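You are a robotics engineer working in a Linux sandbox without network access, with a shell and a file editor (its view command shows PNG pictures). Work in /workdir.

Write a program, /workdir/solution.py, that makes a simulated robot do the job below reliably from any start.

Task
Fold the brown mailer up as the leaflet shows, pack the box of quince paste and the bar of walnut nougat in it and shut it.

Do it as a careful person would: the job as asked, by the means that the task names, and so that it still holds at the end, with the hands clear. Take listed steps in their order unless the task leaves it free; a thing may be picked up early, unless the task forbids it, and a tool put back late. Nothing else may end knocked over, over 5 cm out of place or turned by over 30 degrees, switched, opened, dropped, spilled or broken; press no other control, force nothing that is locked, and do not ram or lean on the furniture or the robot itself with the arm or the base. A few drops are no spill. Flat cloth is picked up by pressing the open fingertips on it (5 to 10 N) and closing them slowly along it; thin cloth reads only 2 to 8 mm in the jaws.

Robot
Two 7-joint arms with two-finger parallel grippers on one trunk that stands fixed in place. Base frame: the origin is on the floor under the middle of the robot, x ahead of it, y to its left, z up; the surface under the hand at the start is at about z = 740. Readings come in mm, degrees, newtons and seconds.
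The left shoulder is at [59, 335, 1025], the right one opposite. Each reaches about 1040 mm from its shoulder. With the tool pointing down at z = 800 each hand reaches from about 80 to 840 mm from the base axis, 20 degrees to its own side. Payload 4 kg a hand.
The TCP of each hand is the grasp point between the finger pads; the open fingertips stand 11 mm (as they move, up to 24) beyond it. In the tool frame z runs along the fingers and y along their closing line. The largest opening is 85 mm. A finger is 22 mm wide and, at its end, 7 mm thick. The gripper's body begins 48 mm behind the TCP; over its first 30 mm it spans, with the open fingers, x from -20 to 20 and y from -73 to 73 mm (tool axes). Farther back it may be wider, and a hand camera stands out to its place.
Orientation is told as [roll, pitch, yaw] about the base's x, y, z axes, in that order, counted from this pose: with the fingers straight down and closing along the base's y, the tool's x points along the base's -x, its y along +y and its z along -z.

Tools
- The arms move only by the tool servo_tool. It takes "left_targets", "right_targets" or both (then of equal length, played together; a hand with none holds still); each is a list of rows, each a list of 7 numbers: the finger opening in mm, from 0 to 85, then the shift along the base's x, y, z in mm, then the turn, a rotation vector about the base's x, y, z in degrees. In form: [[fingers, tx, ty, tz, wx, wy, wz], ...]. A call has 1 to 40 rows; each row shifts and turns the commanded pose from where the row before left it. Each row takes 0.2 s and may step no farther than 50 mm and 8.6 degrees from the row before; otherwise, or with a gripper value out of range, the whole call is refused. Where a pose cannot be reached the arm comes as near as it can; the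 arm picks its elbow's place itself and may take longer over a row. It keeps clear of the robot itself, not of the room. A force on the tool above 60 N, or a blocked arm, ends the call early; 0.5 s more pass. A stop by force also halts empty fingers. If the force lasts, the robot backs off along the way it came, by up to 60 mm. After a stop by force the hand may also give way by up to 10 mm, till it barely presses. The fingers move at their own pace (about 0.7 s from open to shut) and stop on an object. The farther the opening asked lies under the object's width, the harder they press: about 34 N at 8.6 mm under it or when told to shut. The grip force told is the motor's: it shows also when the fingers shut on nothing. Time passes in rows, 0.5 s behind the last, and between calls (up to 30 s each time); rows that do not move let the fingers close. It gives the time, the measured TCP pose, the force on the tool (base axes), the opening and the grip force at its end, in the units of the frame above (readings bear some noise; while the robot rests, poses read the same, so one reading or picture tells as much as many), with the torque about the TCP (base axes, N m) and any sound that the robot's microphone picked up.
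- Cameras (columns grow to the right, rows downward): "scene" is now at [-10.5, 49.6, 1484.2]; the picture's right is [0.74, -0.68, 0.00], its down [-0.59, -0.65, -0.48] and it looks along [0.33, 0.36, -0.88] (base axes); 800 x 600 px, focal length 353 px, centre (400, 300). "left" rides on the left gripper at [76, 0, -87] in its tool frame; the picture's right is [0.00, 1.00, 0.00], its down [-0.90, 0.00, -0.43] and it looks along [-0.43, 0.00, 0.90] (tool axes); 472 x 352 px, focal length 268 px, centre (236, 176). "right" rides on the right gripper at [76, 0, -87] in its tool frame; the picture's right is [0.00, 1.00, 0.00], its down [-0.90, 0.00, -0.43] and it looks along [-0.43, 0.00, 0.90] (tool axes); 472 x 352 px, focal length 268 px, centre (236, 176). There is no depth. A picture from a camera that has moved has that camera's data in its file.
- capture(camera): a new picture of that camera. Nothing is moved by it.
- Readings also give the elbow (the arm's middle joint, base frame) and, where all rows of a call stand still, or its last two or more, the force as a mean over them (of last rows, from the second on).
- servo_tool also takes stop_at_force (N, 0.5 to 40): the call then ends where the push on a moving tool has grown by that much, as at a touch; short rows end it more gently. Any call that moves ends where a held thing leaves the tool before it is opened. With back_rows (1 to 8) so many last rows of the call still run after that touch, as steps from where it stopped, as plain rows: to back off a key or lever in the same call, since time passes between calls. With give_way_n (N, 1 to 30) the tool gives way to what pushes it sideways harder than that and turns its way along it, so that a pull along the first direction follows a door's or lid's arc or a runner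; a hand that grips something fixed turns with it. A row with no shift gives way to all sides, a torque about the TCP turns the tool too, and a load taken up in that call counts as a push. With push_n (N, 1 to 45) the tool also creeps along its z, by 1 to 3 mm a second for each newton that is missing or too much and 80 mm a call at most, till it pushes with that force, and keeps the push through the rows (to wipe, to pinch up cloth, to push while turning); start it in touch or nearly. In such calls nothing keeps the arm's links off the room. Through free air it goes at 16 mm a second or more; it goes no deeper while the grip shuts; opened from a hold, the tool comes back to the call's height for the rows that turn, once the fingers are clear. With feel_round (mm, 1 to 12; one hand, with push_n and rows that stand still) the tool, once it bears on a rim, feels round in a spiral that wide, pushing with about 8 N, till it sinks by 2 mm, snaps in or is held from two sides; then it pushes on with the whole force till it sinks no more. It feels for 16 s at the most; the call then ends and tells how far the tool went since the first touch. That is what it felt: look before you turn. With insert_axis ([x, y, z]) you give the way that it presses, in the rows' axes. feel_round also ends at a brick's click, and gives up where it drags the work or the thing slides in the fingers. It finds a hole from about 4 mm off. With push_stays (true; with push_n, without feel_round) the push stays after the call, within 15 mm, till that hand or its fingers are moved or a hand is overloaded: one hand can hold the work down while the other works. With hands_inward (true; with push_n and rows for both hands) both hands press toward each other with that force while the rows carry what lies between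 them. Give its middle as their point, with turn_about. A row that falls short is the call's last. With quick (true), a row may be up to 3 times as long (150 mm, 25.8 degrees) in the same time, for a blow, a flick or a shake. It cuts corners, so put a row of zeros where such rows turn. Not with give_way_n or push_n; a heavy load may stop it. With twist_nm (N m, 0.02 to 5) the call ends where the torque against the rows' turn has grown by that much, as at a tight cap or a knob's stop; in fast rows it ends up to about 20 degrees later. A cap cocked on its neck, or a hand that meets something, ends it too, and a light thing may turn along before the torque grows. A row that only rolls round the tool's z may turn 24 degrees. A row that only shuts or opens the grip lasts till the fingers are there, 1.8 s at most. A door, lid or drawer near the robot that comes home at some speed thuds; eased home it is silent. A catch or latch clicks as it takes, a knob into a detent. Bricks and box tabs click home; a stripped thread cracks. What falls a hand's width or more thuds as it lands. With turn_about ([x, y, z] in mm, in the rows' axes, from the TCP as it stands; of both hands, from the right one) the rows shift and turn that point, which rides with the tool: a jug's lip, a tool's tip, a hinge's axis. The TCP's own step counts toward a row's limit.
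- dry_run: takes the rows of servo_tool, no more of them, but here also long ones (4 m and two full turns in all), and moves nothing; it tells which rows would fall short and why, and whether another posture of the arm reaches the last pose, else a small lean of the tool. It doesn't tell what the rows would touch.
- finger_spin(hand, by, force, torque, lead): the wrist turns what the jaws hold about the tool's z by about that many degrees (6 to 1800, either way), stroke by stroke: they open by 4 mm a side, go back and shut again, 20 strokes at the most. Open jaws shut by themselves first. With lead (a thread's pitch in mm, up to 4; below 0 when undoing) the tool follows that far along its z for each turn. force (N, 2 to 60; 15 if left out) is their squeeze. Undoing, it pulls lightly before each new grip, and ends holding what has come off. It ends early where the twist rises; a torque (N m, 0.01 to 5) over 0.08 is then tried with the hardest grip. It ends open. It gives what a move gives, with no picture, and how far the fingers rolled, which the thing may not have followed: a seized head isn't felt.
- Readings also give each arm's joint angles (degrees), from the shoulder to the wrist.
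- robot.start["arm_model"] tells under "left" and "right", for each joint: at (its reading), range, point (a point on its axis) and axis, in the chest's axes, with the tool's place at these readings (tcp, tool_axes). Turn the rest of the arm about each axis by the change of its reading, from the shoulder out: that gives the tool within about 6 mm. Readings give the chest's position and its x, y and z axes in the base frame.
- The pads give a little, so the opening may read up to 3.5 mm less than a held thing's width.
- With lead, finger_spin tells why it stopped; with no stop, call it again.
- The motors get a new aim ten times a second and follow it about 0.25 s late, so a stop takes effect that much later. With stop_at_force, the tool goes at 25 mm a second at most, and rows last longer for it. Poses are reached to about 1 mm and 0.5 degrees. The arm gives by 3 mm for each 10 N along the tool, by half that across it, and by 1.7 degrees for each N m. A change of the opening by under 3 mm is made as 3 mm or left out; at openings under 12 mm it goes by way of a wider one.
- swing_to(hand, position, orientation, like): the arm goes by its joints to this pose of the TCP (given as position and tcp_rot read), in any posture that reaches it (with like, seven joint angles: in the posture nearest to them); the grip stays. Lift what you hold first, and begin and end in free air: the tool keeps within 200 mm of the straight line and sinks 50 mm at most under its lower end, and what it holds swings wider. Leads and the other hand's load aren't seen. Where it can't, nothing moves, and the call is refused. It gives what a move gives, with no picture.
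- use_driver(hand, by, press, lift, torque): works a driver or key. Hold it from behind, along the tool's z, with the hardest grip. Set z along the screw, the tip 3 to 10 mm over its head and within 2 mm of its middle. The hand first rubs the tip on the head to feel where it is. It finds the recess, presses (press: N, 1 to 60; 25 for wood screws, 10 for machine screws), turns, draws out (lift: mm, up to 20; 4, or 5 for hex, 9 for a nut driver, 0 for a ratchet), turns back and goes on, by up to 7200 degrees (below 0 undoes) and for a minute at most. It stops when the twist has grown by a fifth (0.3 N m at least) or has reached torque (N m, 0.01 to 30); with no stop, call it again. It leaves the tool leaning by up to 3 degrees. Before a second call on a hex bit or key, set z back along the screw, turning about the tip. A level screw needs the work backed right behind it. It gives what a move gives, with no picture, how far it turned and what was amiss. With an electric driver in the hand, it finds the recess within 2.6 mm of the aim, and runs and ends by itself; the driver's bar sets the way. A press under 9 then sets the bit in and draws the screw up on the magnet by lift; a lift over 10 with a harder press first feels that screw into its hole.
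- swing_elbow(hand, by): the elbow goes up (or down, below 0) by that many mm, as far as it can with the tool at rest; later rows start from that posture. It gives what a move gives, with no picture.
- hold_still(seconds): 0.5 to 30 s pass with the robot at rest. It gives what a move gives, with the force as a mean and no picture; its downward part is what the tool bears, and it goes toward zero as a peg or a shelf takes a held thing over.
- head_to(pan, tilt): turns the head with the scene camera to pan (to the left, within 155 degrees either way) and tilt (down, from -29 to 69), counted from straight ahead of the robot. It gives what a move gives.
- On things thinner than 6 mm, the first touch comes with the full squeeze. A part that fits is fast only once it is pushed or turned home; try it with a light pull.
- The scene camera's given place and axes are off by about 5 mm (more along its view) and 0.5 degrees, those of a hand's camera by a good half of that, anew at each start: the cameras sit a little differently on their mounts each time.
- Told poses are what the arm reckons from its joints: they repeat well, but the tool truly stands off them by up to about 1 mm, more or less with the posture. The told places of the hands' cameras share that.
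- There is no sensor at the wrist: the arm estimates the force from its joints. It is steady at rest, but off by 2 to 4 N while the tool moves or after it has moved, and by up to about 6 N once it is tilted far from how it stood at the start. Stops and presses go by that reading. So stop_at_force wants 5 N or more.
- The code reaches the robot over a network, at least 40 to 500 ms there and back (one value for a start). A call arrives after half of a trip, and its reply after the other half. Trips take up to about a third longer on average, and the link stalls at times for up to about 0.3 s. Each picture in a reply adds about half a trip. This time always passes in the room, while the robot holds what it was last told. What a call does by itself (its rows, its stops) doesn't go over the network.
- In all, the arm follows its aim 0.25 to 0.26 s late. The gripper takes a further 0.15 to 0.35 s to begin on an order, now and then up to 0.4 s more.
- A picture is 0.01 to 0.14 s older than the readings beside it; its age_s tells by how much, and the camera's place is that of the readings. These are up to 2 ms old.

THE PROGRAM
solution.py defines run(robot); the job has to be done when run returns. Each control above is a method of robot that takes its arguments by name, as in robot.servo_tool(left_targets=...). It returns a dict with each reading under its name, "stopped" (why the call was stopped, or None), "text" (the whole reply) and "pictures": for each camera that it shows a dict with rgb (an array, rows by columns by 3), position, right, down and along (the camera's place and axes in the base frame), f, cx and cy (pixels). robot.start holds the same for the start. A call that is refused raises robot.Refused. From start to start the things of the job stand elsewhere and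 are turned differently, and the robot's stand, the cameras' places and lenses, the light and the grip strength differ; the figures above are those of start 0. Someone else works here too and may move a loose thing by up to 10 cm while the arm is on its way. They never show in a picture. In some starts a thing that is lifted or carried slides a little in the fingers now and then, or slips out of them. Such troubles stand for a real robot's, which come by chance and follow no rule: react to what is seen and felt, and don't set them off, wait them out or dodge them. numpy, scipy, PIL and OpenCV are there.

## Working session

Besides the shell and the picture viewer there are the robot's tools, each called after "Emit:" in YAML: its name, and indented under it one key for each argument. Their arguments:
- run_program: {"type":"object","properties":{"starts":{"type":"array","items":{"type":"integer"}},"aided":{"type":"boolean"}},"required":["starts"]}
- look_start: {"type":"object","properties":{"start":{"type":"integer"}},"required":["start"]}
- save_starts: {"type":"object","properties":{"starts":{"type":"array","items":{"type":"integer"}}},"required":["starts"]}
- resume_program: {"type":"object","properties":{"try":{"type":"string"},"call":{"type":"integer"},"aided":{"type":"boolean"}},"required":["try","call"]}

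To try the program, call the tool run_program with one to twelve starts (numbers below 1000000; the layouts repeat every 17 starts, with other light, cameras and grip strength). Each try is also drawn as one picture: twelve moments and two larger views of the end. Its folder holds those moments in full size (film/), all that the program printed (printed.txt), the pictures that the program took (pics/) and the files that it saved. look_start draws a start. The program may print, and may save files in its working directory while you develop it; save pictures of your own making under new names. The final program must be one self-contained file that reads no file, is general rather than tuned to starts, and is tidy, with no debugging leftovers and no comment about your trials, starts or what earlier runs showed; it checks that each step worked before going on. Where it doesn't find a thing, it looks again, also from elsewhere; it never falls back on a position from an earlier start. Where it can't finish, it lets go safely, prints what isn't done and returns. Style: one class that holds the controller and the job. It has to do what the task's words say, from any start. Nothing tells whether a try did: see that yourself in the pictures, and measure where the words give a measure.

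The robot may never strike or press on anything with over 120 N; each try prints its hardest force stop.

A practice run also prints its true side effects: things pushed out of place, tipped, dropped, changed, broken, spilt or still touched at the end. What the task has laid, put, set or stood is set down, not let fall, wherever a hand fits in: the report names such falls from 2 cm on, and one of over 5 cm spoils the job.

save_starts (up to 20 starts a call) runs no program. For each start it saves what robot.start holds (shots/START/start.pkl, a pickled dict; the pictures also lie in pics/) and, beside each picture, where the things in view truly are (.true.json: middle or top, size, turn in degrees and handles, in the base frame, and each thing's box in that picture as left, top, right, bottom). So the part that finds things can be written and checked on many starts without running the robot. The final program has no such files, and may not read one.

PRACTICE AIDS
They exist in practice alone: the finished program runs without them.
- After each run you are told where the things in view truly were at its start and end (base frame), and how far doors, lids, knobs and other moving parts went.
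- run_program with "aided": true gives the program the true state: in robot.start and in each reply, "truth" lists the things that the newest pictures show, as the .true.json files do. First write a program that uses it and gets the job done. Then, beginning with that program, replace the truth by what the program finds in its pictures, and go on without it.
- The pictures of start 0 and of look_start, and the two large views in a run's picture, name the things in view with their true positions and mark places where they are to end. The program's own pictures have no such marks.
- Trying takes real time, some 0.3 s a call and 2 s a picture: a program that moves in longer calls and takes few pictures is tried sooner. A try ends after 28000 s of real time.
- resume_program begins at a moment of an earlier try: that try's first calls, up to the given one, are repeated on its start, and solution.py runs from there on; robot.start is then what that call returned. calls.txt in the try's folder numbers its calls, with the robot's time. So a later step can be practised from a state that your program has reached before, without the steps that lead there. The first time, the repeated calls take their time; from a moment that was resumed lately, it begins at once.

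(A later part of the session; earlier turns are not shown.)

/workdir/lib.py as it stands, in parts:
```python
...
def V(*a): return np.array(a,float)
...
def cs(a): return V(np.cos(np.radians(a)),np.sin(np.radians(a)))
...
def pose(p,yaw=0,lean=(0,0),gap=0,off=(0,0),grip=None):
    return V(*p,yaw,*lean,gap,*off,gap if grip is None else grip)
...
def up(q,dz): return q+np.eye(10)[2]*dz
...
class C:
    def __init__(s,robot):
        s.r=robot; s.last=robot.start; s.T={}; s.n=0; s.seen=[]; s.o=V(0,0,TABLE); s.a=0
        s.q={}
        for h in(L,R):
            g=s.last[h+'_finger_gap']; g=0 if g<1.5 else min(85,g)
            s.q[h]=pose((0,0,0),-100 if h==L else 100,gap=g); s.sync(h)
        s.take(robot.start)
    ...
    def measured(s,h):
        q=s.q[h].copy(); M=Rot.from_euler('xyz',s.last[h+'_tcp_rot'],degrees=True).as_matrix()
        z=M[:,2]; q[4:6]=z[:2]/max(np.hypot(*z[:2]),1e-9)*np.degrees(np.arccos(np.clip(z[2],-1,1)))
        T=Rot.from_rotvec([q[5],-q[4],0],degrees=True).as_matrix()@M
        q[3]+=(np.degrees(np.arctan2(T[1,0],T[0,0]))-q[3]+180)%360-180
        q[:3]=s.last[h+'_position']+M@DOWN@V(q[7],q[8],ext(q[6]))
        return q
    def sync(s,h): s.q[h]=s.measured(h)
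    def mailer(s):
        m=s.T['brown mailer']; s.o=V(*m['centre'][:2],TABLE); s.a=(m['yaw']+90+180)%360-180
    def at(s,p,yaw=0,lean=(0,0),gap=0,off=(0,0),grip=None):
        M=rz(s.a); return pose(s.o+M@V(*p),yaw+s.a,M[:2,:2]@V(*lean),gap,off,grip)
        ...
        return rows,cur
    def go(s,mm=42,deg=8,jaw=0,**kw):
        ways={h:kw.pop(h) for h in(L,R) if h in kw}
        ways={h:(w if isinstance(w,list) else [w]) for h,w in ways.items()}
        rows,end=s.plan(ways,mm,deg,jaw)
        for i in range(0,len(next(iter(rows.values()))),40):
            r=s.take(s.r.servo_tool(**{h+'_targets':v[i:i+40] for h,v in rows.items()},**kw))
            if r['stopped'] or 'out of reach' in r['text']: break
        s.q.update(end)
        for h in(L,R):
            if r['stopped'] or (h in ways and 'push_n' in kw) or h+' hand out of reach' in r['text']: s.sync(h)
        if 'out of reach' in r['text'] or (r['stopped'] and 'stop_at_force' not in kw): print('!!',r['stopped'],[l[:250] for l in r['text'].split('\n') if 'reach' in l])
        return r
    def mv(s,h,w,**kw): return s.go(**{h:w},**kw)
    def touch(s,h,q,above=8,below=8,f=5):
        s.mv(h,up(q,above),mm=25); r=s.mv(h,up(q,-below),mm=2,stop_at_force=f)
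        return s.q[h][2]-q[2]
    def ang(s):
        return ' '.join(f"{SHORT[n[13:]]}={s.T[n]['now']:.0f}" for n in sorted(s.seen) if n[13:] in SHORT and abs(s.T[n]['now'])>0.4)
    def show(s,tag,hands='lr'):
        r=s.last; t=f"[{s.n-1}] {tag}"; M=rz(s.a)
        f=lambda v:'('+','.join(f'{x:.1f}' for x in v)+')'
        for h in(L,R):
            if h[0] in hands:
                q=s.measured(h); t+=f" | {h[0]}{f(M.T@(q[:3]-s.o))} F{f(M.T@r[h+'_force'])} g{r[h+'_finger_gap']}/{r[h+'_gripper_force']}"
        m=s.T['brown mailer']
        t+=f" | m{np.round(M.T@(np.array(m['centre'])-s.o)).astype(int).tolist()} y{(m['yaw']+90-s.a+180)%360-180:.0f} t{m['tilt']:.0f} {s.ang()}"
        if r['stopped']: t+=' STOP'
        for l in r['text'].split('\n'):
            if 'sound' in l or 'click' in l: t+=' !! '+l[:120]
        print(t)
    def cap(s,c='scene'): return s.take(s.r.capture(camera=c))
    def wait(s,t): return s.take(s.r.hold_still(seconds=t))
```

```bash
cd /workdir && python3 - <<'E'
s=open('lib.py').read()
s=s.replace("s.q[h]=pose((0,0,0),-100 if h==L else 100,gap=g); s.sync(h)","""e=V(*s.last[h+'_position'])-s.last[h+'_elbow']; j=s.last[h+'_joint angles'][6]
            s.q[h]=pose((0,0,0),np.degrees(np.arctan2(e[1],e[0]))-180+(-j if h==L else j),gap=g); s.sync(h)""")
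s=s.replace("""        if r['stopped']: t+=' STOP'""","""        if 'j' in hands: t+=' J'+''.join(str(np.round(r[h+'_joint angles']).astype(int).tolist()) for h in(L,R) if h[0] in hands)
        if r['stopped']: t+=' STOP'""")
open('lib.py','w').write(s)
E
cat > ex/f1.py <<'E'
def run(robot):
    c=C(robot); c.mailer()
    def tr():
        print([(n[:12],c.T[n]['centre'],c.T[n]['yaw']) for n in c.seen if 'mailer' not in n])
    c.go(right=pose((420,-150,950),0,gap=0))
    t=V(462,234); a=-5
    def G(t,a,z,g,grip=None,lean=(0,0)):
        p=t+cs(a+90)*69
        return pose((*p,TABLE+z),a-180,lean,gap=g,grip=grip)
    c.mv(L,G(t,a,130,30)); c.show('over','lj')
    c.mv(L,G(t,a,5.5,30),mm=25); c.mv(L,G(t,a,5.5,4,0)); c.wait(.5); c.show('grip','l')
    c.mv(L,[G(V(600,180),40,5.5,4,0),G(V(780,135),90,5.5,4,0)],mm=15,deg=4); c.show('park','lj')
    c.mv(L,G(V(780,135),90,5.5,30)); c.mv(L,G(V(780,135),90,120,30)); c.cap(L); tr()
    for g,press,mm in((85,15,12),(85,15,4),(85,15,30),(0,15,12),(0,6,12),(85,25,12)):
        c.mailer()
        c.mv(L,c.at((0,0,20),-90,gap=g)); c.touch(L,c.at((0,0,3),-90,gap=g))
        z=c.q[L][2]-TABLE-press/3; c.mv(L,c.at((0,0,z),-90,gap=g)); c.show(f'press {g} {press} {mm}','l')
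        c.o=c.o+V(-11,-60,0); c.a+=2
        c.mv(L,c.at((0,0,z),-90,gap=g),mm=mm,deg=3); c.show('  drag','l')
        c.mv(L,c.at((0,0,20),-90,gap=g))
    for k in range(2):
        c.mailer(); g=85
        c.mv(L,c.at((0,0,20),-90,gap=g)); c.touch(L,c.at((0,0,3),-90,gap=g))
        z=c.q[L][2]-TABLE-5; c.mv(L,c.at((0,0,z),-90,gap=g))
        c.o=V(385,240,TABLE); c.a=0
        c.mv(L,c.at((0,0,z),-90,gap=g),mm=12,deg=3); c.show('  final','lj')
        c.mv(L,c.at((0,0,20),-90,gap=g))
    c.mv(L,c.at((0,0,200),-90,gap=0)); c.mv(L,c.at((50,200,250),-90,gap=0)); c.cap(); c.show('end','l'); tr()
E
./mk f1
```

```text
(no output)
```

Emit:
run_program:
  starts: [0]
  aided: true

```text
start 0: the program ran to its end; ended at 92 s after 60 calls; force stops 0; side effects: gift tray was pushed out of place; picture: runs/019_start0/film.png
truly, at the start (base frame, mm): brown mailer middle [446.0, 617.0, 741.0], turned -103.0 degrees; box of quince paste middle [530.0, 228.0, 753.0], turned 169.0 degrees; brown mailer inside top [450.0, 616.0, 743.0], turned -103.0 degrees; bar of walnut nougat middle [407.0, 239.0, 753.0], turned 180.0 degrees; brown mailer back wall middle [533.0, 596.0, 741.0], turned to -0.0 degrees (shut 90.0, open 0.0); brown mailer right back ear middle [505.0, 485.0, 741.0], turned to 0.0 degrees (shut 90.0, open 0.0); brown mailer right outer wall middle [417.0, 494.0, 741.0], turned to -0.0 degrees (shut 90.0, open 0.0); brown mailer lid middle [618.0, 577.0, 741.0], turned to -0.0 degrees (shut 90.0, open 0.0); brown mailer right wall top middle [409.0, 459.0, 741.0], turned to 0.0 degrees (shut 90.0, open 0.0); brown mailer right lid wing middle [594.0, 473.0, 741.0], turned to 0.0 degrees (shut 90.0, open 0.0); brown mailer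 front wall middle [360.0, 637.0, 741.0], turned to 0.0 degrees (shut 90.0, open 0.0); brown mailer left back ear middle [558.0, 709.0, 741.0], turned to 0.0 degrees (shut 90.0, open 0.0); brown mailer right front ear middle [335.0, 525.0, 741.0], turned to -0.0 degrees (shut 90.0, open 0.0); brown mailer right inner wall middle [401.0, 425.0, 741.0], turned to 0.0 degrees (shut 90.0, open 0.0); brown mailer left outer wall middle [475.0, 739.0, 741.0], turned to -0.0 degrees (shut 90.0, open 0.0); brown mailer left lid wing middle [642.0, 680.0, 741.0], turned to 0.0 degrees (shut 90.0, open 0.0)
truly, at the end (base frame, mm): brown mailer middle [389.0, 246.0, 742.0], turned -89.0 degrees; box of quince paste middle [780.0, 204.0, 753.0], turned -96.0 degrees; brown mailer inside top [393.0, 246.0, 743.0], turned -89.0 degrees; bar of walnut nougat middle [780.0, 80.0, 753.0], turned -85.0 degrees; brown mailer left inner wall middle [386.0, 443.0, 742.0], turned to 0.0 degrees (shut 90.0, open 0.0); brown mailer left wall top middle [387.0, 408.0, 742.0], turned to -0.0 degrees (shut 90.0, open 0.0); brown mailer left outer wall middle [387.0, 372.0, 742.0], turned to 0.0 degrees (shut 90.0, open 0.0); brown mailer left back ear middle [475.0, 362.0, 742.0], turned to 0.1 degrees (shut 90.0, open 0.0); brown mailer right inner wall middle [392.0, 49.0, 742.0], turned to 0.0 degrees (shut 90.0, open 0.0); brown mailer left lid wing middle [564.0, 354.0, 742.0], turned to 0.0 degrees (shut 90.0, open 0.0); brown mailer left front ear middle [300.0, 360.0, 742.0], turned to 0.1 degrees (shut 90.0, open 0.0); brown mailer right wall top middle [391.0, 84.0, 742.0], turned to -0.0 degrees (shut 90.0, open 0.0); brown mailer back wall middle [478.0, 247.0, 742.0], turned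 to -0.0 degrees (shut 90.0, open 0.0); brown mailer lid middle [565.0, 248.0, 742.0], turned to -0.0 degrees (shut 90.0, open 0.0); brown mailer right outer wall middle [391.0, 120.0, 742.0], turned to 0.0 degrees (shut 90.0, open 0.0); brown mailer front wall middle [300.0, 245.0, 742.0], turned to 0.1 degrees (shut 90.0, open 0.0)
truly, parts that move: brown mailer back wall turns from 90 (shut) to 0 (open) degrees: -0 at the start, -0 to -0 on the way, -0 at the end; brown mailer right back ear turns from 90 (shut) to 0 (open) degrees: 0 at the start, 0 to 0.1 on the way, 0.1 at the end; brown mailer right outer wall turns from 90 (shut) to 0 (open) degrees: -0 at the start, -0 to -0 on the way, 0 at the end; brown mailer lid turns from 90 (shut) to 0 (open) degrees: -0 at the start, -0 to -0 on the way, -0 at the end; brown mailer right wall top turns from 90 (shut) to 0 (open) degrees: 0 at the start, 0 to 0 on the way, -0 at the end; brown mailer right lid wing turns from 90 (shut) to 0 (open) degrees: 0 at the start, 0 to 0 on the way, 0 at the end; brown mailer front wall turns from 90 (shut) to 0 (open) degrees: 0 at the start, 0 to 0.1 on the way, 0.1 at the end; brown mailer left back ear turns from 90 (shut) to 0 (open) degrees: 0 at the start, 0 to 0.1 on the way, 0.1 at the end
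[2] over | l(92.7,-301.8,129.5) F(-0.6,1.5,0.2) g29.9/0.0 | m[0, 0, 1] y0 t0  J[-2, 25, -8, 106, 5, 49, -3]
[5] grip | l(92.9,-301.0,5.9) F(-1.4,-0.4,-0.1) g4.1/30.3 | m[0, 0, 1] y0 t0 
[6] park | l(367.6,-408.7,5.7) F(-0.6,0.5,-0.8) g4.1/30.4 | m[0, 0, 1] y0 t0  J[23, 67, 22, 44, -21, 71, -98]
[('box of quinc', [780.0, 204.0, 753.0], -96.0), ('bar of walnu', [780.0, 80.0, 753.0], -85.0), ('walnut sweet', [780.0, 136.0, 746.0], -180.0)]
[13] press 85 15 12 | l(1.5,0.9,2.7) F(2.6,-0.7,10.3) g85.7/0.9 | m[0, 0, 1] y0 t0 
[14]   drag | l(0.4,3.8,2.7) F(-1.1,4.4,9.2) g86.0/2.0 | m[0, 15, 1] y0 t0 
[19] press 85 15 4 | l(-0.4,0.2,3.0) F(-1.1,-0.1,11.1) g85.7/0.7 | m[0, 0, 1] y0 t0 
[20]   drag | l(0.7,2.3,2.1) F(-0.3,3.2,5.4) g86.4/3.0 | m[2, 13, 1] y0 t0 
!! stopped in row 1 (left hand): the held thing left the tool; the commanded pose is now the measured one []
[25] press 85 15 30 | l(0.2,0.1,2.9) F(-0.8,0.6,10.7) g85.7/0.2 | m[0, 0, 1] y0 t0 
[26]   drag | l(1.1,2.7,2.2) F(-0.5,4.9,8.6) g86.4/2.8 | m[3, 16, 1] y0 t0 
!! stopped in row 1 (left hand): the held thing left the tool; the commanded pose is now the measured one []
[31] press 0 15 12 | l(-0.4,0.0,2.6) F(-3.1,1.8,11.7) g0.0/23.9 | m[0, 0, 1] y0 t0 
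[32]   drag | l(2.9,3.1,2.8) F(0.5,5.7,10.8) g0.0/23.9 | m[4, 13, 1] y0 t0 
[37] press 0 6 12 | l(1.1,0.4,2.9) F(0.8,0.9,5.0) g0.0/23.8 | m[0, 0, 1] y0 t0 
[38]   drag | l(-0.1,1.0,2.9) F(-0.4,3.2,3.6) g0.0/24.0 | m[3, 24, 2] y1 t0 
[43] press 85 25 12 | l(0.1,0.2,2.6) F(-3.0,1.0,19.1) g85.7/0.7 | m[0, 0, 1] y0 t0 
[44]   drag | l(3.6,2.9,0.8) F(1.0,7.9,17.4) g87.7/3.6 | m[7, 12, 1] y-1 t0 
!! stopped in row 1 (left hand): the held thing left the tool; the commanded pose is now the measured one []
[50]   final | l(1.1,1.2,1.2) F(1.2,4.4,6.7) g87.0/2.5 | m[8, 21, 1] y1 t0  J[29, 37, 19, 128, -36, 20, -70]
!! stopped in row 1 (left hand): the held thing left the tool; the commanded pose is now the measured one []
[56]   final | l(2.4,2.1,2.3) F(0.4,5.8,12.1) g86.4/2.0 | m[5, 7, 1] y1 t0  J[29, 37, 19, 128, -36, 19, -70]
[60] end | l(49.7,200.5,249.8) F(0.2,0.8,0.6) g0.0/26.7 | m[4, 6, 2] y1 t0 
[('box of quinc', [780.0, 204.0, 753.0], -96.0), ('bar of walnu', [780.0, 80.0, 753.0], -85.0)]
```

```bash
cd /workdir && ./last | head -20; tail -3 runs/019_start0/calls.txt
```

```text
[2] over | l(92.7,-301.8,129.5) F(-0.6,1.5,0.2) g29.9/0.0 | m[0, 0, 1] y0 t0  J[-2, 25, -8, 106, 5, 49, -3]
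[5] grip | l(92.9,-301.0,5.9) F(-1.4,-0.4,-0.1) g4.1/30.3 | m[0, 0, 1] y0 t0 
[6] park | l(367.6,-408.7,5.7) F(-0.6,0.5,-0.8) g4.1/30.4 | m[0, 0, 1] y0 t0  J[23, 67, 22, 44, -21, 71, -98]
[('box of quinc', [780.0, 204.0, 753.0], -96.0), ('bar of walnu', [780.0, 80.0, 753.0], -85.0), ('walnut sweet', [780.0, 136.0, 746.0], -180.0)]
[13] press 85 15 12 | l(1.5,0.9,2.7) F(2.6,-0.7,10.3) g85.7/0.9 | m[0, 0, 1] y0 t0 
[14]   drag | l(0.4,3.8,2.7) F(-1.1,4.4,9.2) g86.0/2.0 | m[0, 15, 1] y0 t0 
[19] press 85 15 4 | l(-0.4,0.2,3.0) F(-1.1,-0.1,11.1) g85.7/0.7 | m[0, 0, 1] y0 t0 
[20]   drag | l(0.7,2.3,2.1) F(-0.3,3.2,5.4) g86.4/3.0 | m[2, 13, 1] y0 t0 
!! stopped in row 1 (left hand): the held thing left the tool; the commanded pose is now the measured one []
[25] press 85 15 30 | l(0.2,0.1,2.9) F(-0.8,0.6,10.7) g85.7/0.2 | m[0, 0, 1] y0 t0 
[26]   drag | l(1.1,2.7,2.2) F(-0.5,4.9,8.6) g86.4/2.8 | m[3, 16, 1] y0 t0 
!! stopped in row 1 (left hand): the held thing left the tool; the commanded pose is now the measured one []
[31] press 0 15 12 | l(-0.4,0.0,2.6) F(-3.1,1.8,11.7) g0.0/23.9 | m[0, 0, 1] y0 t0 
[32]   drag | l(2.9,3.1,2.8) F(0.5,5.7,10.8) g0.0/23.9 | m[4, 13, 1] y0 t0 
[37] press 0 6 12 | l(1.1,0.4,2.9) F(0.8,0.9,5.0) g0.0/23.8 | m[0, 0, 1] y0 t0 
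[38]   drag | l(-0.1,1.0,2.9) F(-0.4,3.2,3.6) g0.0/24.0 | m[3, 24, 2] y1 t0 
[43] press 85 25 12 | l(0.1,0.2,2.6) F(-3.0,1.0,19.1) g85.7/0.7 | m[0, 0, 1] y0 t0 
[44]   drag | l(3.6,2.9,0.8) F(1.0,7.9,17.4) g87.7/3.6 | m[7, 12, 1] y-1 t0 
!! stopped in row 1 (left hand): the held thing left the tool; the commanded pose is now the measured one []
[50]   final | l(1.1,1.2,1.2) F(1.2,4.4,6.7) g87.0/2.5 | m[8, 21, 1] y1 t0  J[29, 37, 19, 128, -36, 20, -70]
58 89.9 s servo_tool
59 91.8 s servo_tool
60 92.0 s capture
```

```bash
cd /workdir && python3 - <<'E'
s=open('lib.py').read()
s=s.replace("""        if 'out of reach' in r['text'] or (""","""        if r['stopped'] and 'left the tool' in r['stopped'] and again:
            print('(left the tool)'); return s.go(mm,deg,jaw,again-1,**ways,**kw)
        if 'out of reach' in r['text'] or (""").replace("jaw=0,**kw):","jaw=0,again=2,**kw):")
s=s.replace("""    def ang(s):""","""    def pin(s,h,q,f=30):
        s.mv(h,[up(q,90),up(q,15)]); s.mv(h,up(q,2),mm=7)
        s.mv(h,[s.q[h]]*5,push_n=f,push_stays=True)
    def unpin(s,h,dz=110):
        s.mv(h,up(s.q[h],dz)); s.sync(h)
    def ang(s):""")
open('lib.py','w').write(s)
E
cat > ex/f2.py <<'E'
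def run(robot):
    c=C(robot); c.mailer(); c.a=1; print(c.q[L][3],c.q[R][3])
    def lift(h,hinge,d,r,yaw,side,top,push=11,mm=8,g=70,tilt=4,follow=0):
        # d: outward direction (deg); side: tool y sign of the outer finger
        u=cs(d)
        def B(th,push,dz=0,t=None):
            x,z=(r-push)*cs(th)
            p=V(*hinge)+u*(x+1.2*np.sin(np.radians(th)))
            return c.at((*p,1.5-1.2*np.cos(np.radians(th))+z+dz),yaw,u*((tilt if t is None else t)-follow*th),g,(0,side*g/2))
        c.mv(h,[B(0,-7,120),B(0,-7,20)])
        z0=c.touch(h,B(0,-7,-.3)); c.show(f'table {z0:.1f}',h[0]+'j')
        c.mv(h,B(0,-7,z0))
        c.mv(h,B(0,push,z0),mm=5); c.show('push','lr')
        c.mv(h,[B(t,push,z0) for t in np.linspace(0,top,5)[1:]],mm=mm); c.show(f'lift {top}',h[0])
        c.mv(h,[B(top*.5,-12,0)]); c.cap(h); c.show('rel',h[0])
        c.mv(h,B(top*.5,-12,150))
    c.mv(L,c.at((30,10,150),-90)); c.pin(L,c.at((30,10,3),-90)); c.show('pin','lj')
    c.mv(R,c.at((-100,-200,150),-90,gap=70))
    lift(R,(-56.5,-30),180,64.5,-90,-1,40,mm=12)
    c.mv(R,c.at((-100,-200,150),-90,gap=70))
    lift(R,(0,-162),-90,67,0,-1,40)
    c.unpin(L); c.mv(L,c.at((0,200,150),-180))
    c.pin(R,c.at((0,-30,3),-90)); c.show('pin','rj')
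    lift(L,(0,162),90,67,-180,-1,40,push=7)
    c.mv(L,c.at((200,100,150),-90))
    lift(L,(56.5,0),0,233.5,-90,1,20,push=6)
    c.unpin(R); c.cap(); c.show('end','')
E
./mk f2
```

```text
(no output)
```

Emit:
resume_program:
  try: "019_start0"
  call: 60
  aided: true

```text
start 0: the program ran to its end; ended at 177 s after 50 calls; force stops 0; side effects: gift tray was pushed out of place; picture: runs/020_start0/film.png
truly, at the start (base frame, mm): brown mailer middle [446.0, 617.0, 741.0], turned -103.0 degrees; box of quince paste middle [530.0, 228.0, 753.0], turned 169.0 degrees; brown mailer inside top [450.0, 616.0, 743.0], turned -103.0 degrees; bar of walnut nougat middle [407.0, 239.0, 753.0], turned 180.0 degrees; brown mailer back wall middle [533.0, 596.0, 741.0], turned to -0.0 degrees (shut 90.0, open 0.0); brown mailer right back ear middle [505.0, 485.0, 741.0], turned to 0.0 degrees (shut 90.0, open 0.0); brown mailer right outer wall middle [417.0, 494.0, 741.0], turned to -0.0 degrees (shut 90.0, open 0.0); brown mailer lid middle [618.0, 577.0, 741.0], turned to -0.0 degrees (shut 90.0, open 0.0); brown mailer right wall top middle [409.0, 459.0, 741.0], turned to 0.0 degrees (shut 90.0, open 0.0); brown mailer right lid wing middle [594.0, 473.0, 741.0], turned to 0.0 degrees (shut 90.0, open 0.0); brown mailer front wall middle [360.0, 637.0, 741.0], turned to 0.0 degrees (shut 90.0, open 0.0); brown mailer left back ear middle [558.0, 709.0, 741.0], turned to 0.0 degrees (shut 90.0, open 0.0); brown mailer right front ear middle [335.0, 525.0, 741.0], turned to -0.0 degrees (shut 90.0, open 0.0); brown mailer right inner wall middle [401.0, 425.0, 741.0], turned to 0.0 degrees (shut 90.0, open 0.0); brown mailer left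 outer wall middle [475.0, 739.0, 741.0], turned to -0.0 degrees (shut 90.0, open 0.0); brown mailer left lid wing middle [642.0, 680.0, 741.0], turned to 0.0 degrees (shut 90.0, open 0.0)
truly, at the end (base frame, mm): brown mailer middle [391.0, 248.0, 742.0], turned -89.0 degrees; box of quince paste middle [780.0, 204.0, 753.0], turned -96.0 degrees; brown mailer inside top [395.0, 248.0, 743.0], turned -89.0 degrees; bar of walnut nougat middle [780.0, 80.0, 753.0], turned -85.0 degrees; brown mailer right outer wall middle [394.0, 122.0, 742.0], turned to 0.1 degrees (shut 90.0, open 0.0); brown mailer front wall middle [303.0, 246.0, 742.0], turned to 0.5 degrees (shut 90.0, open 0.0); brown mailer back wall middle [480.0, 251.0, 742.0], turned to -0.0 degrees (shut 90.0, open 0.0); brown mailer right front ear middle [307.0, 131.0, 742.0], turned to 0.1 degrees (shut 90.0, open 0.0); brown mailer right back ear middle [482.0, 136.0, 742.0], turned to 0.1 degrees (shut 90.0, open 0.0); brown mailer right wall top middle [395.0, 86.0, 742.0], turned to 0.0 degrees (shut 90.0, open 0.0); brown mailer left outer wall middle [388.0, 374.0, 742.0], turned to 0.0 degrees (shut 90.0, open 0.0); brown mailer right inner wall middle [396.0, 51.0, 742.0], turned to 0.0 degrees (shut 90.0, open 0.0); brown mailer left front ear middle [301.0, 361.0, 742.0], turned to 0.1 degrees (shut 90.0, open 0.0); brown mailer tuck flap middle [651.0, 255.0, 743.0], turned to 0.5 degrees (shut 90.0, open 0.0); brown mailer left back ear middle [476.0, 366.0, 742.0], turned to 0.1 degrees (shut 90.0, open 0.0); brown mailer lid middle [568.0, 253.0, 742.0], turned to 0.4 degrees (shut 90.0, open 0.0)
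truly, parts that move: brown mailer back wall turns from 90 (shut) to 0 (open) degrees: -0 at the start, -0 to 7.5 on the way, -0 at the end; brown mailer right back ear turns from 90 (shut) to 0 (open) degrees: 0 at the start, 0 to 0.1 on the way, 0.1 at the end; brown mailer right outer wall turns from 90 (shut) to 0 (open) degrees: -0 at the start, -0 to 0.1 on the way, 0.1 at the end; brown mailer lid turns from 90 (shut) to 0 (open) degrees: -0 at the start, -0 to 14.6 on the way, 0.4 at the end; brown mailer right wall top turns from 90 (shut) to 0 (open) degrees: 0 at the start, 0 to 0 on the way, 0 at the end; brown mailer right lid wing turns from 90 (shut) to 0 (open) degrees: 0 at the start, 0 to 0 on the way, -0 at the end; brown mailer front wall turns from 90 (shut) to 0 (open) degrees: 0 at the start, 0 to 0.5 on the way, 0.5 at the end; brown mailer left back ear turns from 90 (shut) to 0 (open) degrees: 0 at the start, 0 to 0.1 on the way, 0.1 at the end
-89.69999999999999 0.09999999999999432
[4] pin | l(30.3,9.2,2.5) F(-4.9,1.3,30.8) g0.0/24.2 | m[0, 0, 1] y0 t0  J[30, 38, 26, 123, -36, 27, -67]
!! None ['right hand out of reach, approached as far as the arm can: row 4 (row 4: the arm would meet the other arm; short by 23.0 mm and 1.0 degrees)']
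[8] table 0.2 | r(-128.2,-30.4,0.2) F(-0.6,-1.7,0.3) g70.4/0.1 | m[0, 0, 1] y0 t0  J[77, 55, 16, 76, -13, 49, 32] STOP
[10] push | l(32.6,9.7,2.5) F(-1.3,1.1,27.3) g0.0/23.8 | r(-116.8,-30.1,-0.2) F(-9.6,-2.9,2.2) g72.1/4.9 | m[3, 0, 1] y0 t0 
[11] lift 40 | r(-97.1,-29.7,35.0) F(-1.8,0.1,-2.2) g70.4/0.0 | m[5, 0, 1] y0 t0 
[13] rel | r(-127.9,-30.0,26.1) F(-0.4,-0.9,0.2) g70.4/0.0 | m[5, 0, 1] y0 t0 
!! None ['right hand out of reach, approached as far as the arm can: row 2 (row 2: the arm would meet the other arm; short by 8.0 mm and 0.0 degrees)']
[18] table 0.2 | r(0.6,-234.5,0.2) F(-2.6,0.7,-0.7) g70.4/0.1 | m[5, 0, 1] y0 t0  J[43, 46, -6, 98, 3, 34, 132] STOP
[20] push | l(33.5,9.4,2.4) F(-1.3,1.8,30.4) g0.0/24.0 | r(0.6,-220.5,2.6) F(-2.0,-2.3,5.6) g71.7/3.2 | m[5, 0, 1] y0 t0 
[21] lift 40 | r(-0.2,-207.7,36.4) F(-0.6,-1.4,-0.3) g70.4/0.1 | m[5, 0, 1] y0 t0 
[23] rel | r(-0.6,-237.8,26.9) F(0.7,-2.2,0.4) g70.4/0.0 | m[5, 0, 1] y0 t0 
[29] pin | r(0.5,-30.4,2.1) F(-6.3,-9.1,29.9) g0.0/23.9 | m[5, 1, 1] y0 t0  J[65, 60, 14, 60, -14, 61, 40]
[32] table 0.7 | l(-0.1,235.7,0.7) F(0.5,-0.1,1.3) g70.4/0.0 | m[5, 1, 1] y0 t0  J[-15, 36, 11, 125, -26, 23, 48] STOP
[34] push | l(0.4,228.0,1.3) F(-1.3,12.5,0.7) g72.1/5.7 | r(0.6,-30.3,2.1) F(-7.3,-8.6,31.6) g0.0/24.1 | m[5, 1, 1] y0 t0 lI=0 lT=0
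[35] lift 40 | l(0.3,213.7,40.9) F(-2.0,9.4,4.5) g72.1/5.0 | m[5, 1, 1] y0 t0 lI=24 lT=14
[37] rel | l(0.1,236.2,26.9) F(0.3,0.6,0.0) g70.4/0.0 | m[5, 1, 1] y0 t0 lI=7
[42] table 0.6 | l(298.8,0.1,0.6) F(0.1,1.5,2.7) g70.0/0.6 | m[5, 1, 1] y0 t0  J[23, 62, 34, 67, -34, 64, -78] STOP
[44] push | l(291.0,2.9,3.4) F(14.8,1.9,-1.1) g72.1/7.4 | r(0.0,-28.3,2.3) F(-5.5,-6.1,29.6) g0.0/23.7 | m[2, 2, 1] y0 t0 F=0 L=1 T=1
[45] lift 20 | l(273.8,2.7,80.3) F(9.2,1.5,2.0) g71.1/4.2 | m[2, 2, 1] y0 t0 B=8 F=0 L=15 T=9
[47] rel | l(297.7,0.5,43.4) F(-0.1,1.5,-0.7) g70.0/0.1 | m[2, 2, 1] y0 t0 F=0 T=0
[50] end | m[2, 2, 2] y0 t0 F=0 T=0
```

```bash
cd /workdir && ./last | head -12
```

```text
-89.69999999999999 0.09999999999999432
[4] pin | l(30.3,9.2,2.5) F(-4.9,1.3,30.8) g0.0/24.2 | m[0, 0, 1] y0 t0  J[30, 38, 26, 123, -36, 27, -67]
!! None ['right hand out of reach, approached as far as the arm can: row 4 (row 4: the arm would meet the other arm; short by 23.0 mm and 1.0 degrees)']
[8] table 0.2 | r(-128.2,-30.4,0.2) F(-0.6,-1.7,0.3) g70.4/0.1 | m[0, 0, 1] y0 t0  J[77, 55, 16, 76, -13, 49, 32] STOP
[10] push | l(32.6,9.7,2.5) F(-1.3,1.1,27.3) g0.0/23.8 | r(-116.8,-30.1,-0.2) F(-9.6,-2.9,2.2) g72.1/4.9 | m[3, 0, 1] y0 t0 
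[11] lift 40 | r(-97.1,-29.7,35.0) F(-1.8,0.1,-2.2) g70.4/0.0 | m[5, 0, 1] y0 t0 
[13] rel | r(-127.9,-30.0,26.1) F(-0.4,-0.9,0.2) g70.4/0.0 | m[5, 0, 1] y0 t0 
!! None ['right hand out of reach, approached as far as the arm can: row 2 (row 2: the arm would meet the other arm; short by 8.0 mm and 0.0 degrees)']
[18] table 0.2 | r(0.6,-234.5,0.2) F(-2.6,0.7,-0.7) g70.4/0.1 | m[5, 0, 1] y0 t0  J[43, 46, -6, 98, 3, 34, 132] STOP
[20] push | l(33.5,9.4,2.4) F(-1.3,1.8,30.4) g0.0/24.0 | r(0.6,-220.5,2.6) F(-2.0,-2.3,5.6) g71.7/3.2 | m[5, 0, 1] y0 t0 
[21] lift 40 | r(-0.2,-207.7,36.4) F(-0.6,-1.4,-0.3) g70.4/0.1 | m[5, 0, 1] y0 t0 
[23] rel | r(-0.6,-237.8,26.9) F(0.7,-2.2,0.4) g70.4/0.0 | m[5, 0, 1] y0 t0 
```

```bash
cd /workdir && cat ex/e3.py ex/e4.py; for r in 009 010 011 012 013; do echo == $r; cut -c1-230 runs/${r}_start5/printed.txt | sed 's/ | l \[[^|]*|/ |/' | head -24; done
```

```text
def run(robot):
    c=C(robot); c.mailer(); print(c.o,c.a)
    RL=rot(X,-25)@rot(Y,25)@rpy(0,0,-90)
    def B(th,push,phi,g=70,y=-25,dz=0):
        t=np.radians(th); r=64.5-push
        R=rot(Y,phi)@rpy(0,0,90)
        return tip((-55.5-r*np.cos(t)-1.2*np.sin(t),y,1.5-1.2*np.cos(t)+r*np.sin(t)+dz),R,g,y=g/2)
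    c.go(left=tip((35,-25,60),RL,0),right=B(0,-6,-4,dz=60)); c.show('above')
    c.go(left=tip((35,-25,-4),RL,0),right=B(0,-6,-4,dz=8),mm=10); c.show('pin')
    F=lambda: c.T['brown mailer front wall']['now']
    for push in (12,):
        c.go(right=[B(0,-6,-4,dz=8),B(0,-4,-4,dz=-0.5)],mm=4); c.show('down','r')
        c.go(right=B(0,push,-4,dz=-.3),mm=2); c.show('push')
        for th in (3,6,10,15,20,25,30,40):
            c.go(right=B(th,push,-4+th*.5),mm=2,deg=1)
            c.take(robot.hold_still(seconds=.5)); c.show(f'th{th}','r')
            if F()<th/3-4: break
        else: break
    c.cap('right');c.cap('left')
    c.go(right=B(40,-8,16),mm=2,deg=1); c.show(f'rel','r')
    c.take(robot.hold_still(seconds=3)); c.show('wait','r')
    c.save()
def run(robot):
    c=C(robot); c.o=V(371,281,740); c.a=-10.9; c.M=rot(Z,c.a); c.cmd['left'][2]=0; c.cmd['right'][2]=70
    def B(th,push,phi,g=70,y=-25,dz=0,under=1.2):
        t=np.radians(th); r=64.5-push
        R=rot(Y,phi)@rpy(0,0,90)
        return tip((-56.5-r*np.cos(t)-under*np.sin(t),y,1.5-under*np.cos(t)+r*np.sin(t)+dz),R,g,y=g/2)
    c.go(right=[B(40,-16,16),B(0,-10,-8,dz=20),B(0,-6,-8,dz=.7)],mm=10); c.show('down','r')
    c.go(right=B(0,10,-8,dz=.7),mm=2); c.show('push','r')
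    for th in (5,10,15,20,25,30,40):
        c.go(right=B(th,10,-8),mm=2,deg=1); c.show(f'th{th}','r')
    c.go(right=B(0,-10,-8,dz=35),mm=2,deg=1); c.show(f'rel','r')
    c.take(robot.hold_still(seconds=5)); c.show('wait','r')
    R=rot(Y,-20)@rpy(0,0,90)
    c.go(right=tip((-130,-25,12),R,70,y=35),mm=10); c.show('low','r')
    for x,z in((-110,14),(-100,20),(-90,28),(-80,35),(-70,35),(-60,35)):
        c.go(right=tip((x,-25,z),R,70,y=35),mm=3); c.take(robot.hold_still(seconds=.5)); c.show(f'x{x}','r')
    c.cap('right')
    c.save()
== 009
[368. 281. 740.] -10.850104629797377
[1] above | r [-94.2, -39.7, 78.0] e=1.3 F[-1.2, 1.1, -0.9] g70.4/0.0 | m[0, 0, 1] y-0 t0 
[3] pin | r [-94.1, -40.6, 19.1] e=1.1 F[-0.7, 0.9, 0.2] g70.4/0.3 | m[0, 0, 1] y-0 t0 
[4] touch | r [-88.4, -40.6, 18.7] e=1.4 F[-1.8, 0.3, 0.0] g70.8/2.0 | m[0, 0, 1] y-0 t0 
[5] push | r [-87.0, -40.9, 18.8] e=2.0 F[-2.5, -2.3, 0.5] g70.8/1.9 | m[0, 0, 1] y-0 t0 
[6] th3 | r [-85.9, -41.0, 20.9] e=1.6 F[-2.1, 0.4, -1.2] g70.4/0.5 | m[1, 0, 1] y-0 t0 F=2
[7] th6 | r [-84.4, -41.0, 23.2] e=1.1 F[-1.4, 1.0, -1.6] g70.4/0.1 | m[1, 0, 1] y-0 t0 F=1
[8] th10 | r [-83.8, -41.1, 26.2] e=1.4 F[-0.9, -0.1, -0.9] g70.4/0.1 | m[1, 0, 1] y-0 t0 F=1
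[9] th15 | r [-81.9, -39.8, 31.0] e=0.8 F[-1.6, 0.8, -0.6] g70.4/0.0 | m[1, 0, 1] y-0 t0 F=1
[10] th20 | r [-79.6, -39.9, 33.9] e=0.6 F[-1.2, -0.6, -2.5] g70.4/0.1 | m[1, 0, 1] y-0 t0 F=1
[11] th25 | r [-77.2, -40.4, 37.4] e=0.7 F[-0.0, 0.2, -1.8] g70.4/0.0 | m[1, 0, 1] y-0 t0 F=1
[12] th30 | r [-74.4, -40.2, 41.1] e=0.6 F[-0.9, 0.2, -2.5] g70.4/0.1 | m[1, 0, 1] y-0 t0 F=1
[15] rel | r [-83.0, -40.7, 45.9] e=0.9 F[-0.4, 0.9, -2.7] g70.4/0.0 | m[1, 0, 1] y-0 t0 F=1
[16] wait | r [-83.1, -40.8, 46.1] e=1.0 F[-0.4, 1.5, -2.8] g70.4/0.0 | m[1, 0, 1] y-0 t0 F=1
== 010
[368. 281. 740.] -10.850104629797377
[1] above | r [-92.1, -40.8, 78.6] e=0.8 F[-1.9, 0.0, -1.7] g70.4/0.0 | m[0, 0, 1] y-0 t0 
[3] down | r [-89.9, -40.2, 18.9] e=0.6 F[-0.0, 0.1, -0.5] g70.4/0.1 | m[0, 0, 1] y-0 t0 
[4] push | r [-86.3, -40.0, 18.5] e=5.1 F[-7.5, -0.5, 0.3] g71.2/3.6 | m[0, 0, 1] y-0 t0 
[5] th3 | r [-84.2, -41.0, 19.2] e=4.1 F[-5.8, -1.5, -1.1] g70.8/2.2 | m[2, -1, 1] y1 t0 F=1
[6] th6 | r [-83.7, -41.1, 21.1] e=4.3 F[-5.9, -1.2, -2.2] g70.8/1.7 | m[2, -1, 1] y1 t0 F=3
[7] th10 | r [-78.9, -39.8, 25.8] e=0.5 F[-1.4, -0.2, -1.3] g70.4/0.1 | m[2, -1, 1] y1 t0 F=1
[8] down | r [-89.8, -39.4, 19.1] e=1.0 F[-0.2, 0.8, 0.4] g70.4/0.2 | m[2, -1, 1] y1 t0 F=1
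[9] push | r [-83.2, -40.0, 18.3] e=5.0 F[-6.3, 1.9, -0.5] g71.2/3.1 | m[3, 0, 1] y1 t0 F=0
[10] th3 | r [-81.8, -40.5, 19.0] e=4.6 F[-6.6, -1.3, -2.9] g71.2/2.8 | m[4, -1, 1] y2 t0 F=2
[11] th6 | r [-80.4, -41.2, 21.2] e=3.9 F[-7.4, -1.6, -3.7] g70.8/2.1 | m[4, -1, 1] y2 t0 F=4
[12] th10 | r [-76.2, -39.7, 25.1] e=0.7 F[-1.0, 0.3, -1.4] g70.4/0.1 | m[4, -1, 1] y2 t0 F=0
[15] rel | r [-72.7, -39.1, 52.4] e=1.5 F[0.1, 0.0, -2.1] g70.4/0.0 | m[4, -1, 1] y2 t0 F=0
[16] wait | r [-72.7, -39.0, 52.5] e=1.6 F[-0.4, 0.2, -2.3] g70.4/0.0 | m[4, -1, 1] y2 t0 F=0
== 011
[368. 281. 740.] -10.850104629797377
[1] above | r [-92.6, -24.3, 78.3] e=1.0 F[-1.1, 1.4, -1.8] g70.4/0.0 | m[0, 0, 1] y-0 t0 
[2] pin | r [-93.2, -24.4, 26.7] e=1.2 F[0.2, -0.8, -1.3] g70.4/0.1 | m[0, 0, 2] y-0 t0 
[3] down | r [-91.0, -24.5, 18.9] e=1.1 F[-1.8, -1.8, 0.0] g70.4/0.4 | m[0, 0, 2] y-0 t0 
[4] push | r [-84.6, -24.5, 18.1] e=8.4 F[-10.2, -0.7, 0.4] g71.6/4.9 | m[2, 0, 2] y-0 t0 
[6] th3 | r [-83.6, -24.9, 18.6] e=8.2 F[-10.5, -1.2, -1.4] g71.2/4.4 | m[2, -1, 2] y-0 t0 
[8] th6 | r [-83.1, -24.7, 21.2] e=8.2 F[-9.1, 0.7, -2.6] g71.2/4.0 | m[2, -1, 3] y-0 t1 B=1 F=1
[10] th10 | r [-82.3, -24.7, 23.8] e=8.4 F[-10.7, 0.8, -2.2] g71.6/4.2 | m[3, 0, 4] y-0 t2 B=2 F=2
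[11] down | r [-83.2, -24.1, 27.0] e=0.0 F[-1.0, -0.2, -2.4] g70.4/0.1 | m[3, 0, 2] y-0 t0 F=1 STOP stopped in row 3 (right hand): the held thing left the tool; the commanded pose is now the
[12] push | r [-73.9, -23.9, 20.8] e=3.7 F[-3.9, 0.6, 3.8] g70.8/2.9 | m[3, 0, 2] y-0 t0 
[14] th3 | r [-70.9, -25.0, 20.6] e=0.1 F[-0.6, 0.8, 1.5] g70.4/0.2 | m[3, 0, 2] y-0 t0 
[16] th6 | r [-70.4, -25.0, 21.4] e=0.9 F[-0.5, 0.3, -1.4] g70.4/0.0 | m[3, 0, 2] y-0 t0 
[18] th10 | r [-69.1, -25.0, 23.8] e=0.7 F[-0.9, -0.2, -2.8] g70.4/0.1 | m[3, 0, 2] y-0 t0 
[21] rel | r [-74.2, -24.3, 51.6] e=1.7 F[-0.3, -1.6, -1.6] g70.4/0.1 | m[3, 0, 2] y-0 t0 
[22] wait | r [-74.3, -24.3, 52.4] e=1.1 F[-0.8, -1.4, -1.5] g70.4/0.1 | m[3, 0, 2] y-0 t0 
== 012
[368. 281. 740.] -10.850104629797377
[1] above | r [-92.6, -23.8, 77.9] e=1.6 F[-1.7, 0.9, -1.6] g70.4/0.0 | m[0, 0, 1] y-0 t0 
[2] pin | r [-92.7, -25.0, 26.6] e=0.5 F[-1.3, -0.5, -0.3] g70.0/0.1 | m[0, 0, 1] y-0 t0 
[3] down | r [-90.4, -24.4, 18.7] e=0.8 F[-1.1, -0.9, 0.4] g70.4/1.0 | m[0, 0, 1] y-0 t0 
[4] push | r [-84.0, -24.4, 18.1] e=9.8 F[-10.4, -0.2, 0.3] g71.6/6.0 | m[2, 0, 1] y-0 t0 
[6] th3 | r [-83.6, -24.3, 19.2] e=10.0 F[-10.9, 0.0, -0.8] g71.6/5.2 | m[2, 0, 1] y-0 t0 F=2
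[8] th6 | r [-83.2, -24.4, 20.4] e=10.3 F[-11.8, -1.7, -3.0] g71.6/5.3 | m[2, 0, 1] y-0 t0 F=4
[10] th10 | r [-82.0, -24.2, 23.3] e=10.1 F[-12.5, -1.1, -1.0] g71.6/5.1 | m[2, 0, 1] y-0 t0 F=7
[12] th15 | r [-80.9, -24.4, 26.1] e=10.4 F[-11.6, 2.3, -3.1] g71.6/3.9 | m[2, 0, 1] y-0 t0 F=11
[14] th20 | r [-78.3, -25.1, 28.2] e=9.9 F[-10.8, -0.9, -3.0] g71.2/4.3 | m[3, 1, 1] y-0 t0 F=14
[16] th25 | r [-76.5, -24.6, 31.4] e=10.2 F[-11.4, -0.4, -2.8] g71.2/4.7 | m[3, 1, 1] y-0 t0 F=18
[18] th30 | r [-65.0, -24.4, 35.8] e=1.1 F[0.0, 0.8, -2.1] g70.4/0.2 | m[3, 1, 1] y-0 t0 F=3
[21] rel | r [-74.3, -24.2, 52.2] e=1.3 F[-1.3, 0.2, -1.2] g70.0/0.1 | m[3, 1, 1] y-0 t0 F=3
[22] wait | r [-74.0, -24.3, 52.3] e=1.1 F[-1.2, 0.2, -0.9] g70.4/0.0 | m[3, 1, 1] y-0 t0 F=3
== 013
[1] down | r [-94.3, -25.7, 21.7] e=0.8 F[-2.0, 0.6, -1.4] g70.0/0.1 | m[0, 0, 1] y-0 t0 F=3
[2] push | r [-86.8, -24.9, 22.0] e=8.2 F[-10.2, 1.6, -1.6] g71.6/5.0 | m[0, 0, 1] y-0 t0 F=4
[3] th5 | r [-86.2, -25.0, 25.6] e=7.8 F[-9.9, -1.0, -2.5] g71.6/4.6 | m[0, 0, 1] y-0 t0 F=8
[4] th10 | r [-85.7, -24.7, 30.0] e=7.7 F[-8.5, 0.2, -3.8] g71.2/3.2 | m[0, 0, 1] y-0 t0 F=12
[5] th15 | r [-84.8, -24.7, 34.8] e=7.7 F[-8.8, 0.9, -2.9] g71.2/4.6 | m[0, 0, 1] y-0 t0 F=16
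[6] th20 | r [-83.3, -24.9, 39.5] e=7.6 F[-8.8, -0.2, -2.1] g71.2/3.7 | m[0, 0, 1] y-0 t0 F=20
[7] th25 | r [-81.5, -25.0, 44.1] e=7.5 F[-8.9, 2.2, -3.5] g71.2/3.8 | m[0, 0, 1] y-0 t0 F=24
[8] th30 | r [-79.4, -24.8, 48.6] e=7.6 F[-10.4, 1.1, -2.3] g71.2/3.9 | m[0, 0, 1] y1 t0 F=29
[9] th40 | r [-73.5, -25.0, 57.7] e=7.0 F[-7.9, 2.8, -3.1] g71.2/3.7 | m[0, 0, 1] y1 t0 F=38
[10] rel | r [-87.4, -25.3, 57.1] e=11.2 F[0.0, 0.8, -0.8] g70.4/0.0 | m[0, 0, 1] y1 t0 F=15
[11] wait | r [-87.4, -25.3, 57.1] e=11.2 F[-0.0, 1.2, -0.7] g70.4/0.0 | m[0, 0, 1] y1 t0 F=15
[12] low | r [-87.4, -25.4, 57.1] e=23.6 F[-0.1, 1.3, -0.8] g70.4/0.1 | m[0, 0, 1] y1 t0 F=15 !! right hand out of reach, approached as far as the arm can: row 1 (row 1: the arm would meet the other arm; short by 9.0 mm and 6.0 de
[14] x-110 | r [-67.3, -25.0, 58.8] e=23.4 F[-1.0, 1.1, -1.8] g70.4/0.0 | m[0, 0, 1] y1 t0 F=15
[16] x-100 | r [-57.5, -24.9, 65.4] e=23.7 F[-1.7, 0.3, -2.3] g70.4/0.0 | m[0, 0, 1] y1 t0 F=15
[18] x-90 | r [-47.7, -25.0, 73.3] e=23.5 F[-1.2, -0.1, -1.9] g70.4/0.0 | m[0, 0, 1] y1 t0 F=15
[20] x-80 | r [-36.8, -25.6, 79.9] e=23.8 F[-1.5, 0.3, -1.1] g70.4/0.1 | m[0, 0, 1] y1 t0 F=15
[22] x-70 | r [-26.7, -25.0, 79.9] e=23.9 F[-1.0, 0.2, -1.7] g70.0/0.2 | m[0, 0, 1] y1 t0 F=15
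[24] x-60 | r [-17.0, -25.1, 80.6] e=24.2 F[-1.8, -0.6, -1.2] g70.4/0.1 | m[0, 0, 1] y1 t0 F=15
```

```bash
cd /workdir && cat > ex/f2.py <<'E'
def run(robot):
    c=C(robot); c.mailer(); c.a=1
    A=lambda n='front wall': c.T['brown mailer '+n]['now']
    def lift(h,hinge,d,r,yaw,off,g,push,tilt,top=10,mm=2,follow=0,press=0):
        u=cs(d)
        def B(th,push,dz=0):
            x,z=(r-push)*cs(th)
            p=V(*hinge)+u*x
            return c.at((*p,z+dz),yaw,u*(tilt-follow*th),g,off)
        c.mv(h,[B(0,-7,40),B(0,-7,8)])
        c.mv(h,B(0,-7,-2.5),mm=3); z0=c.measured(h)[2]-TABLE; f=c.last[h+'_force'][2]
        c.mv(h,[B(0,-7,z0+1),B(0,-3,z0-press)],mm=3)
        c.mv(h,B(0,push,z0-press),mm=2); c.show(f'g{g} off{off} push{push} tilt{tilt} press{press} z0={z0:.1f} f={f}',h[0])
        c.mv(h,[B(t,push,z0) for t in np.linspace(0,top,3)[1:]],mm=mm); a=[A()]; z=c.measured(h)[2]-TABLE-z0
        for k in range(4): c.wait(1); a.append(A())
        print('    z',round(z,1),'expect',round(np.degrees(np.arcsin(z/r)),1),a,np.round(c.last[h+'_force'],1))
        c.mv(h,[B(top,-8,0)],mm=5); c.mv(h,B(0,-10,40))
    c.mv(L,c.at((30,0,150),-90,(10,10))); c.pin(L,c.at((30,0,3),-90,(10,10)),35); c.show('pin','l')
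    c.mv(R,c.at((-130,-150,150),0,gap=0))
    H=(-56.5,-30)
    lift(R,H,180,64.5,0,(11,0),0,5,0)
    lift(R,H,180,64.5,0,(11,0),0,6,-4,press=1)
    lift(R,H,180,64.5,0,(11,0),0,8,-4,press=1,follow=1)
    c.mv(R,c.at((-130,-100,100),90,gap=0))
    lift(R,H,180,64.5,90,(0,7),0,8,0,press=1)
    lift(R,H,180,64.5,90,(0,35),70,14,4,press=1)
    lift(R,H,180,64.5,90,(0,42),84,20,3,press=1)
    c.cap(R)
E
sed -i 's/(11,0)/(-11,0)/; s/(0,7),0/(0,-7),0/' ex/f2.py; ./mk f2
```

```text
(no output)
```

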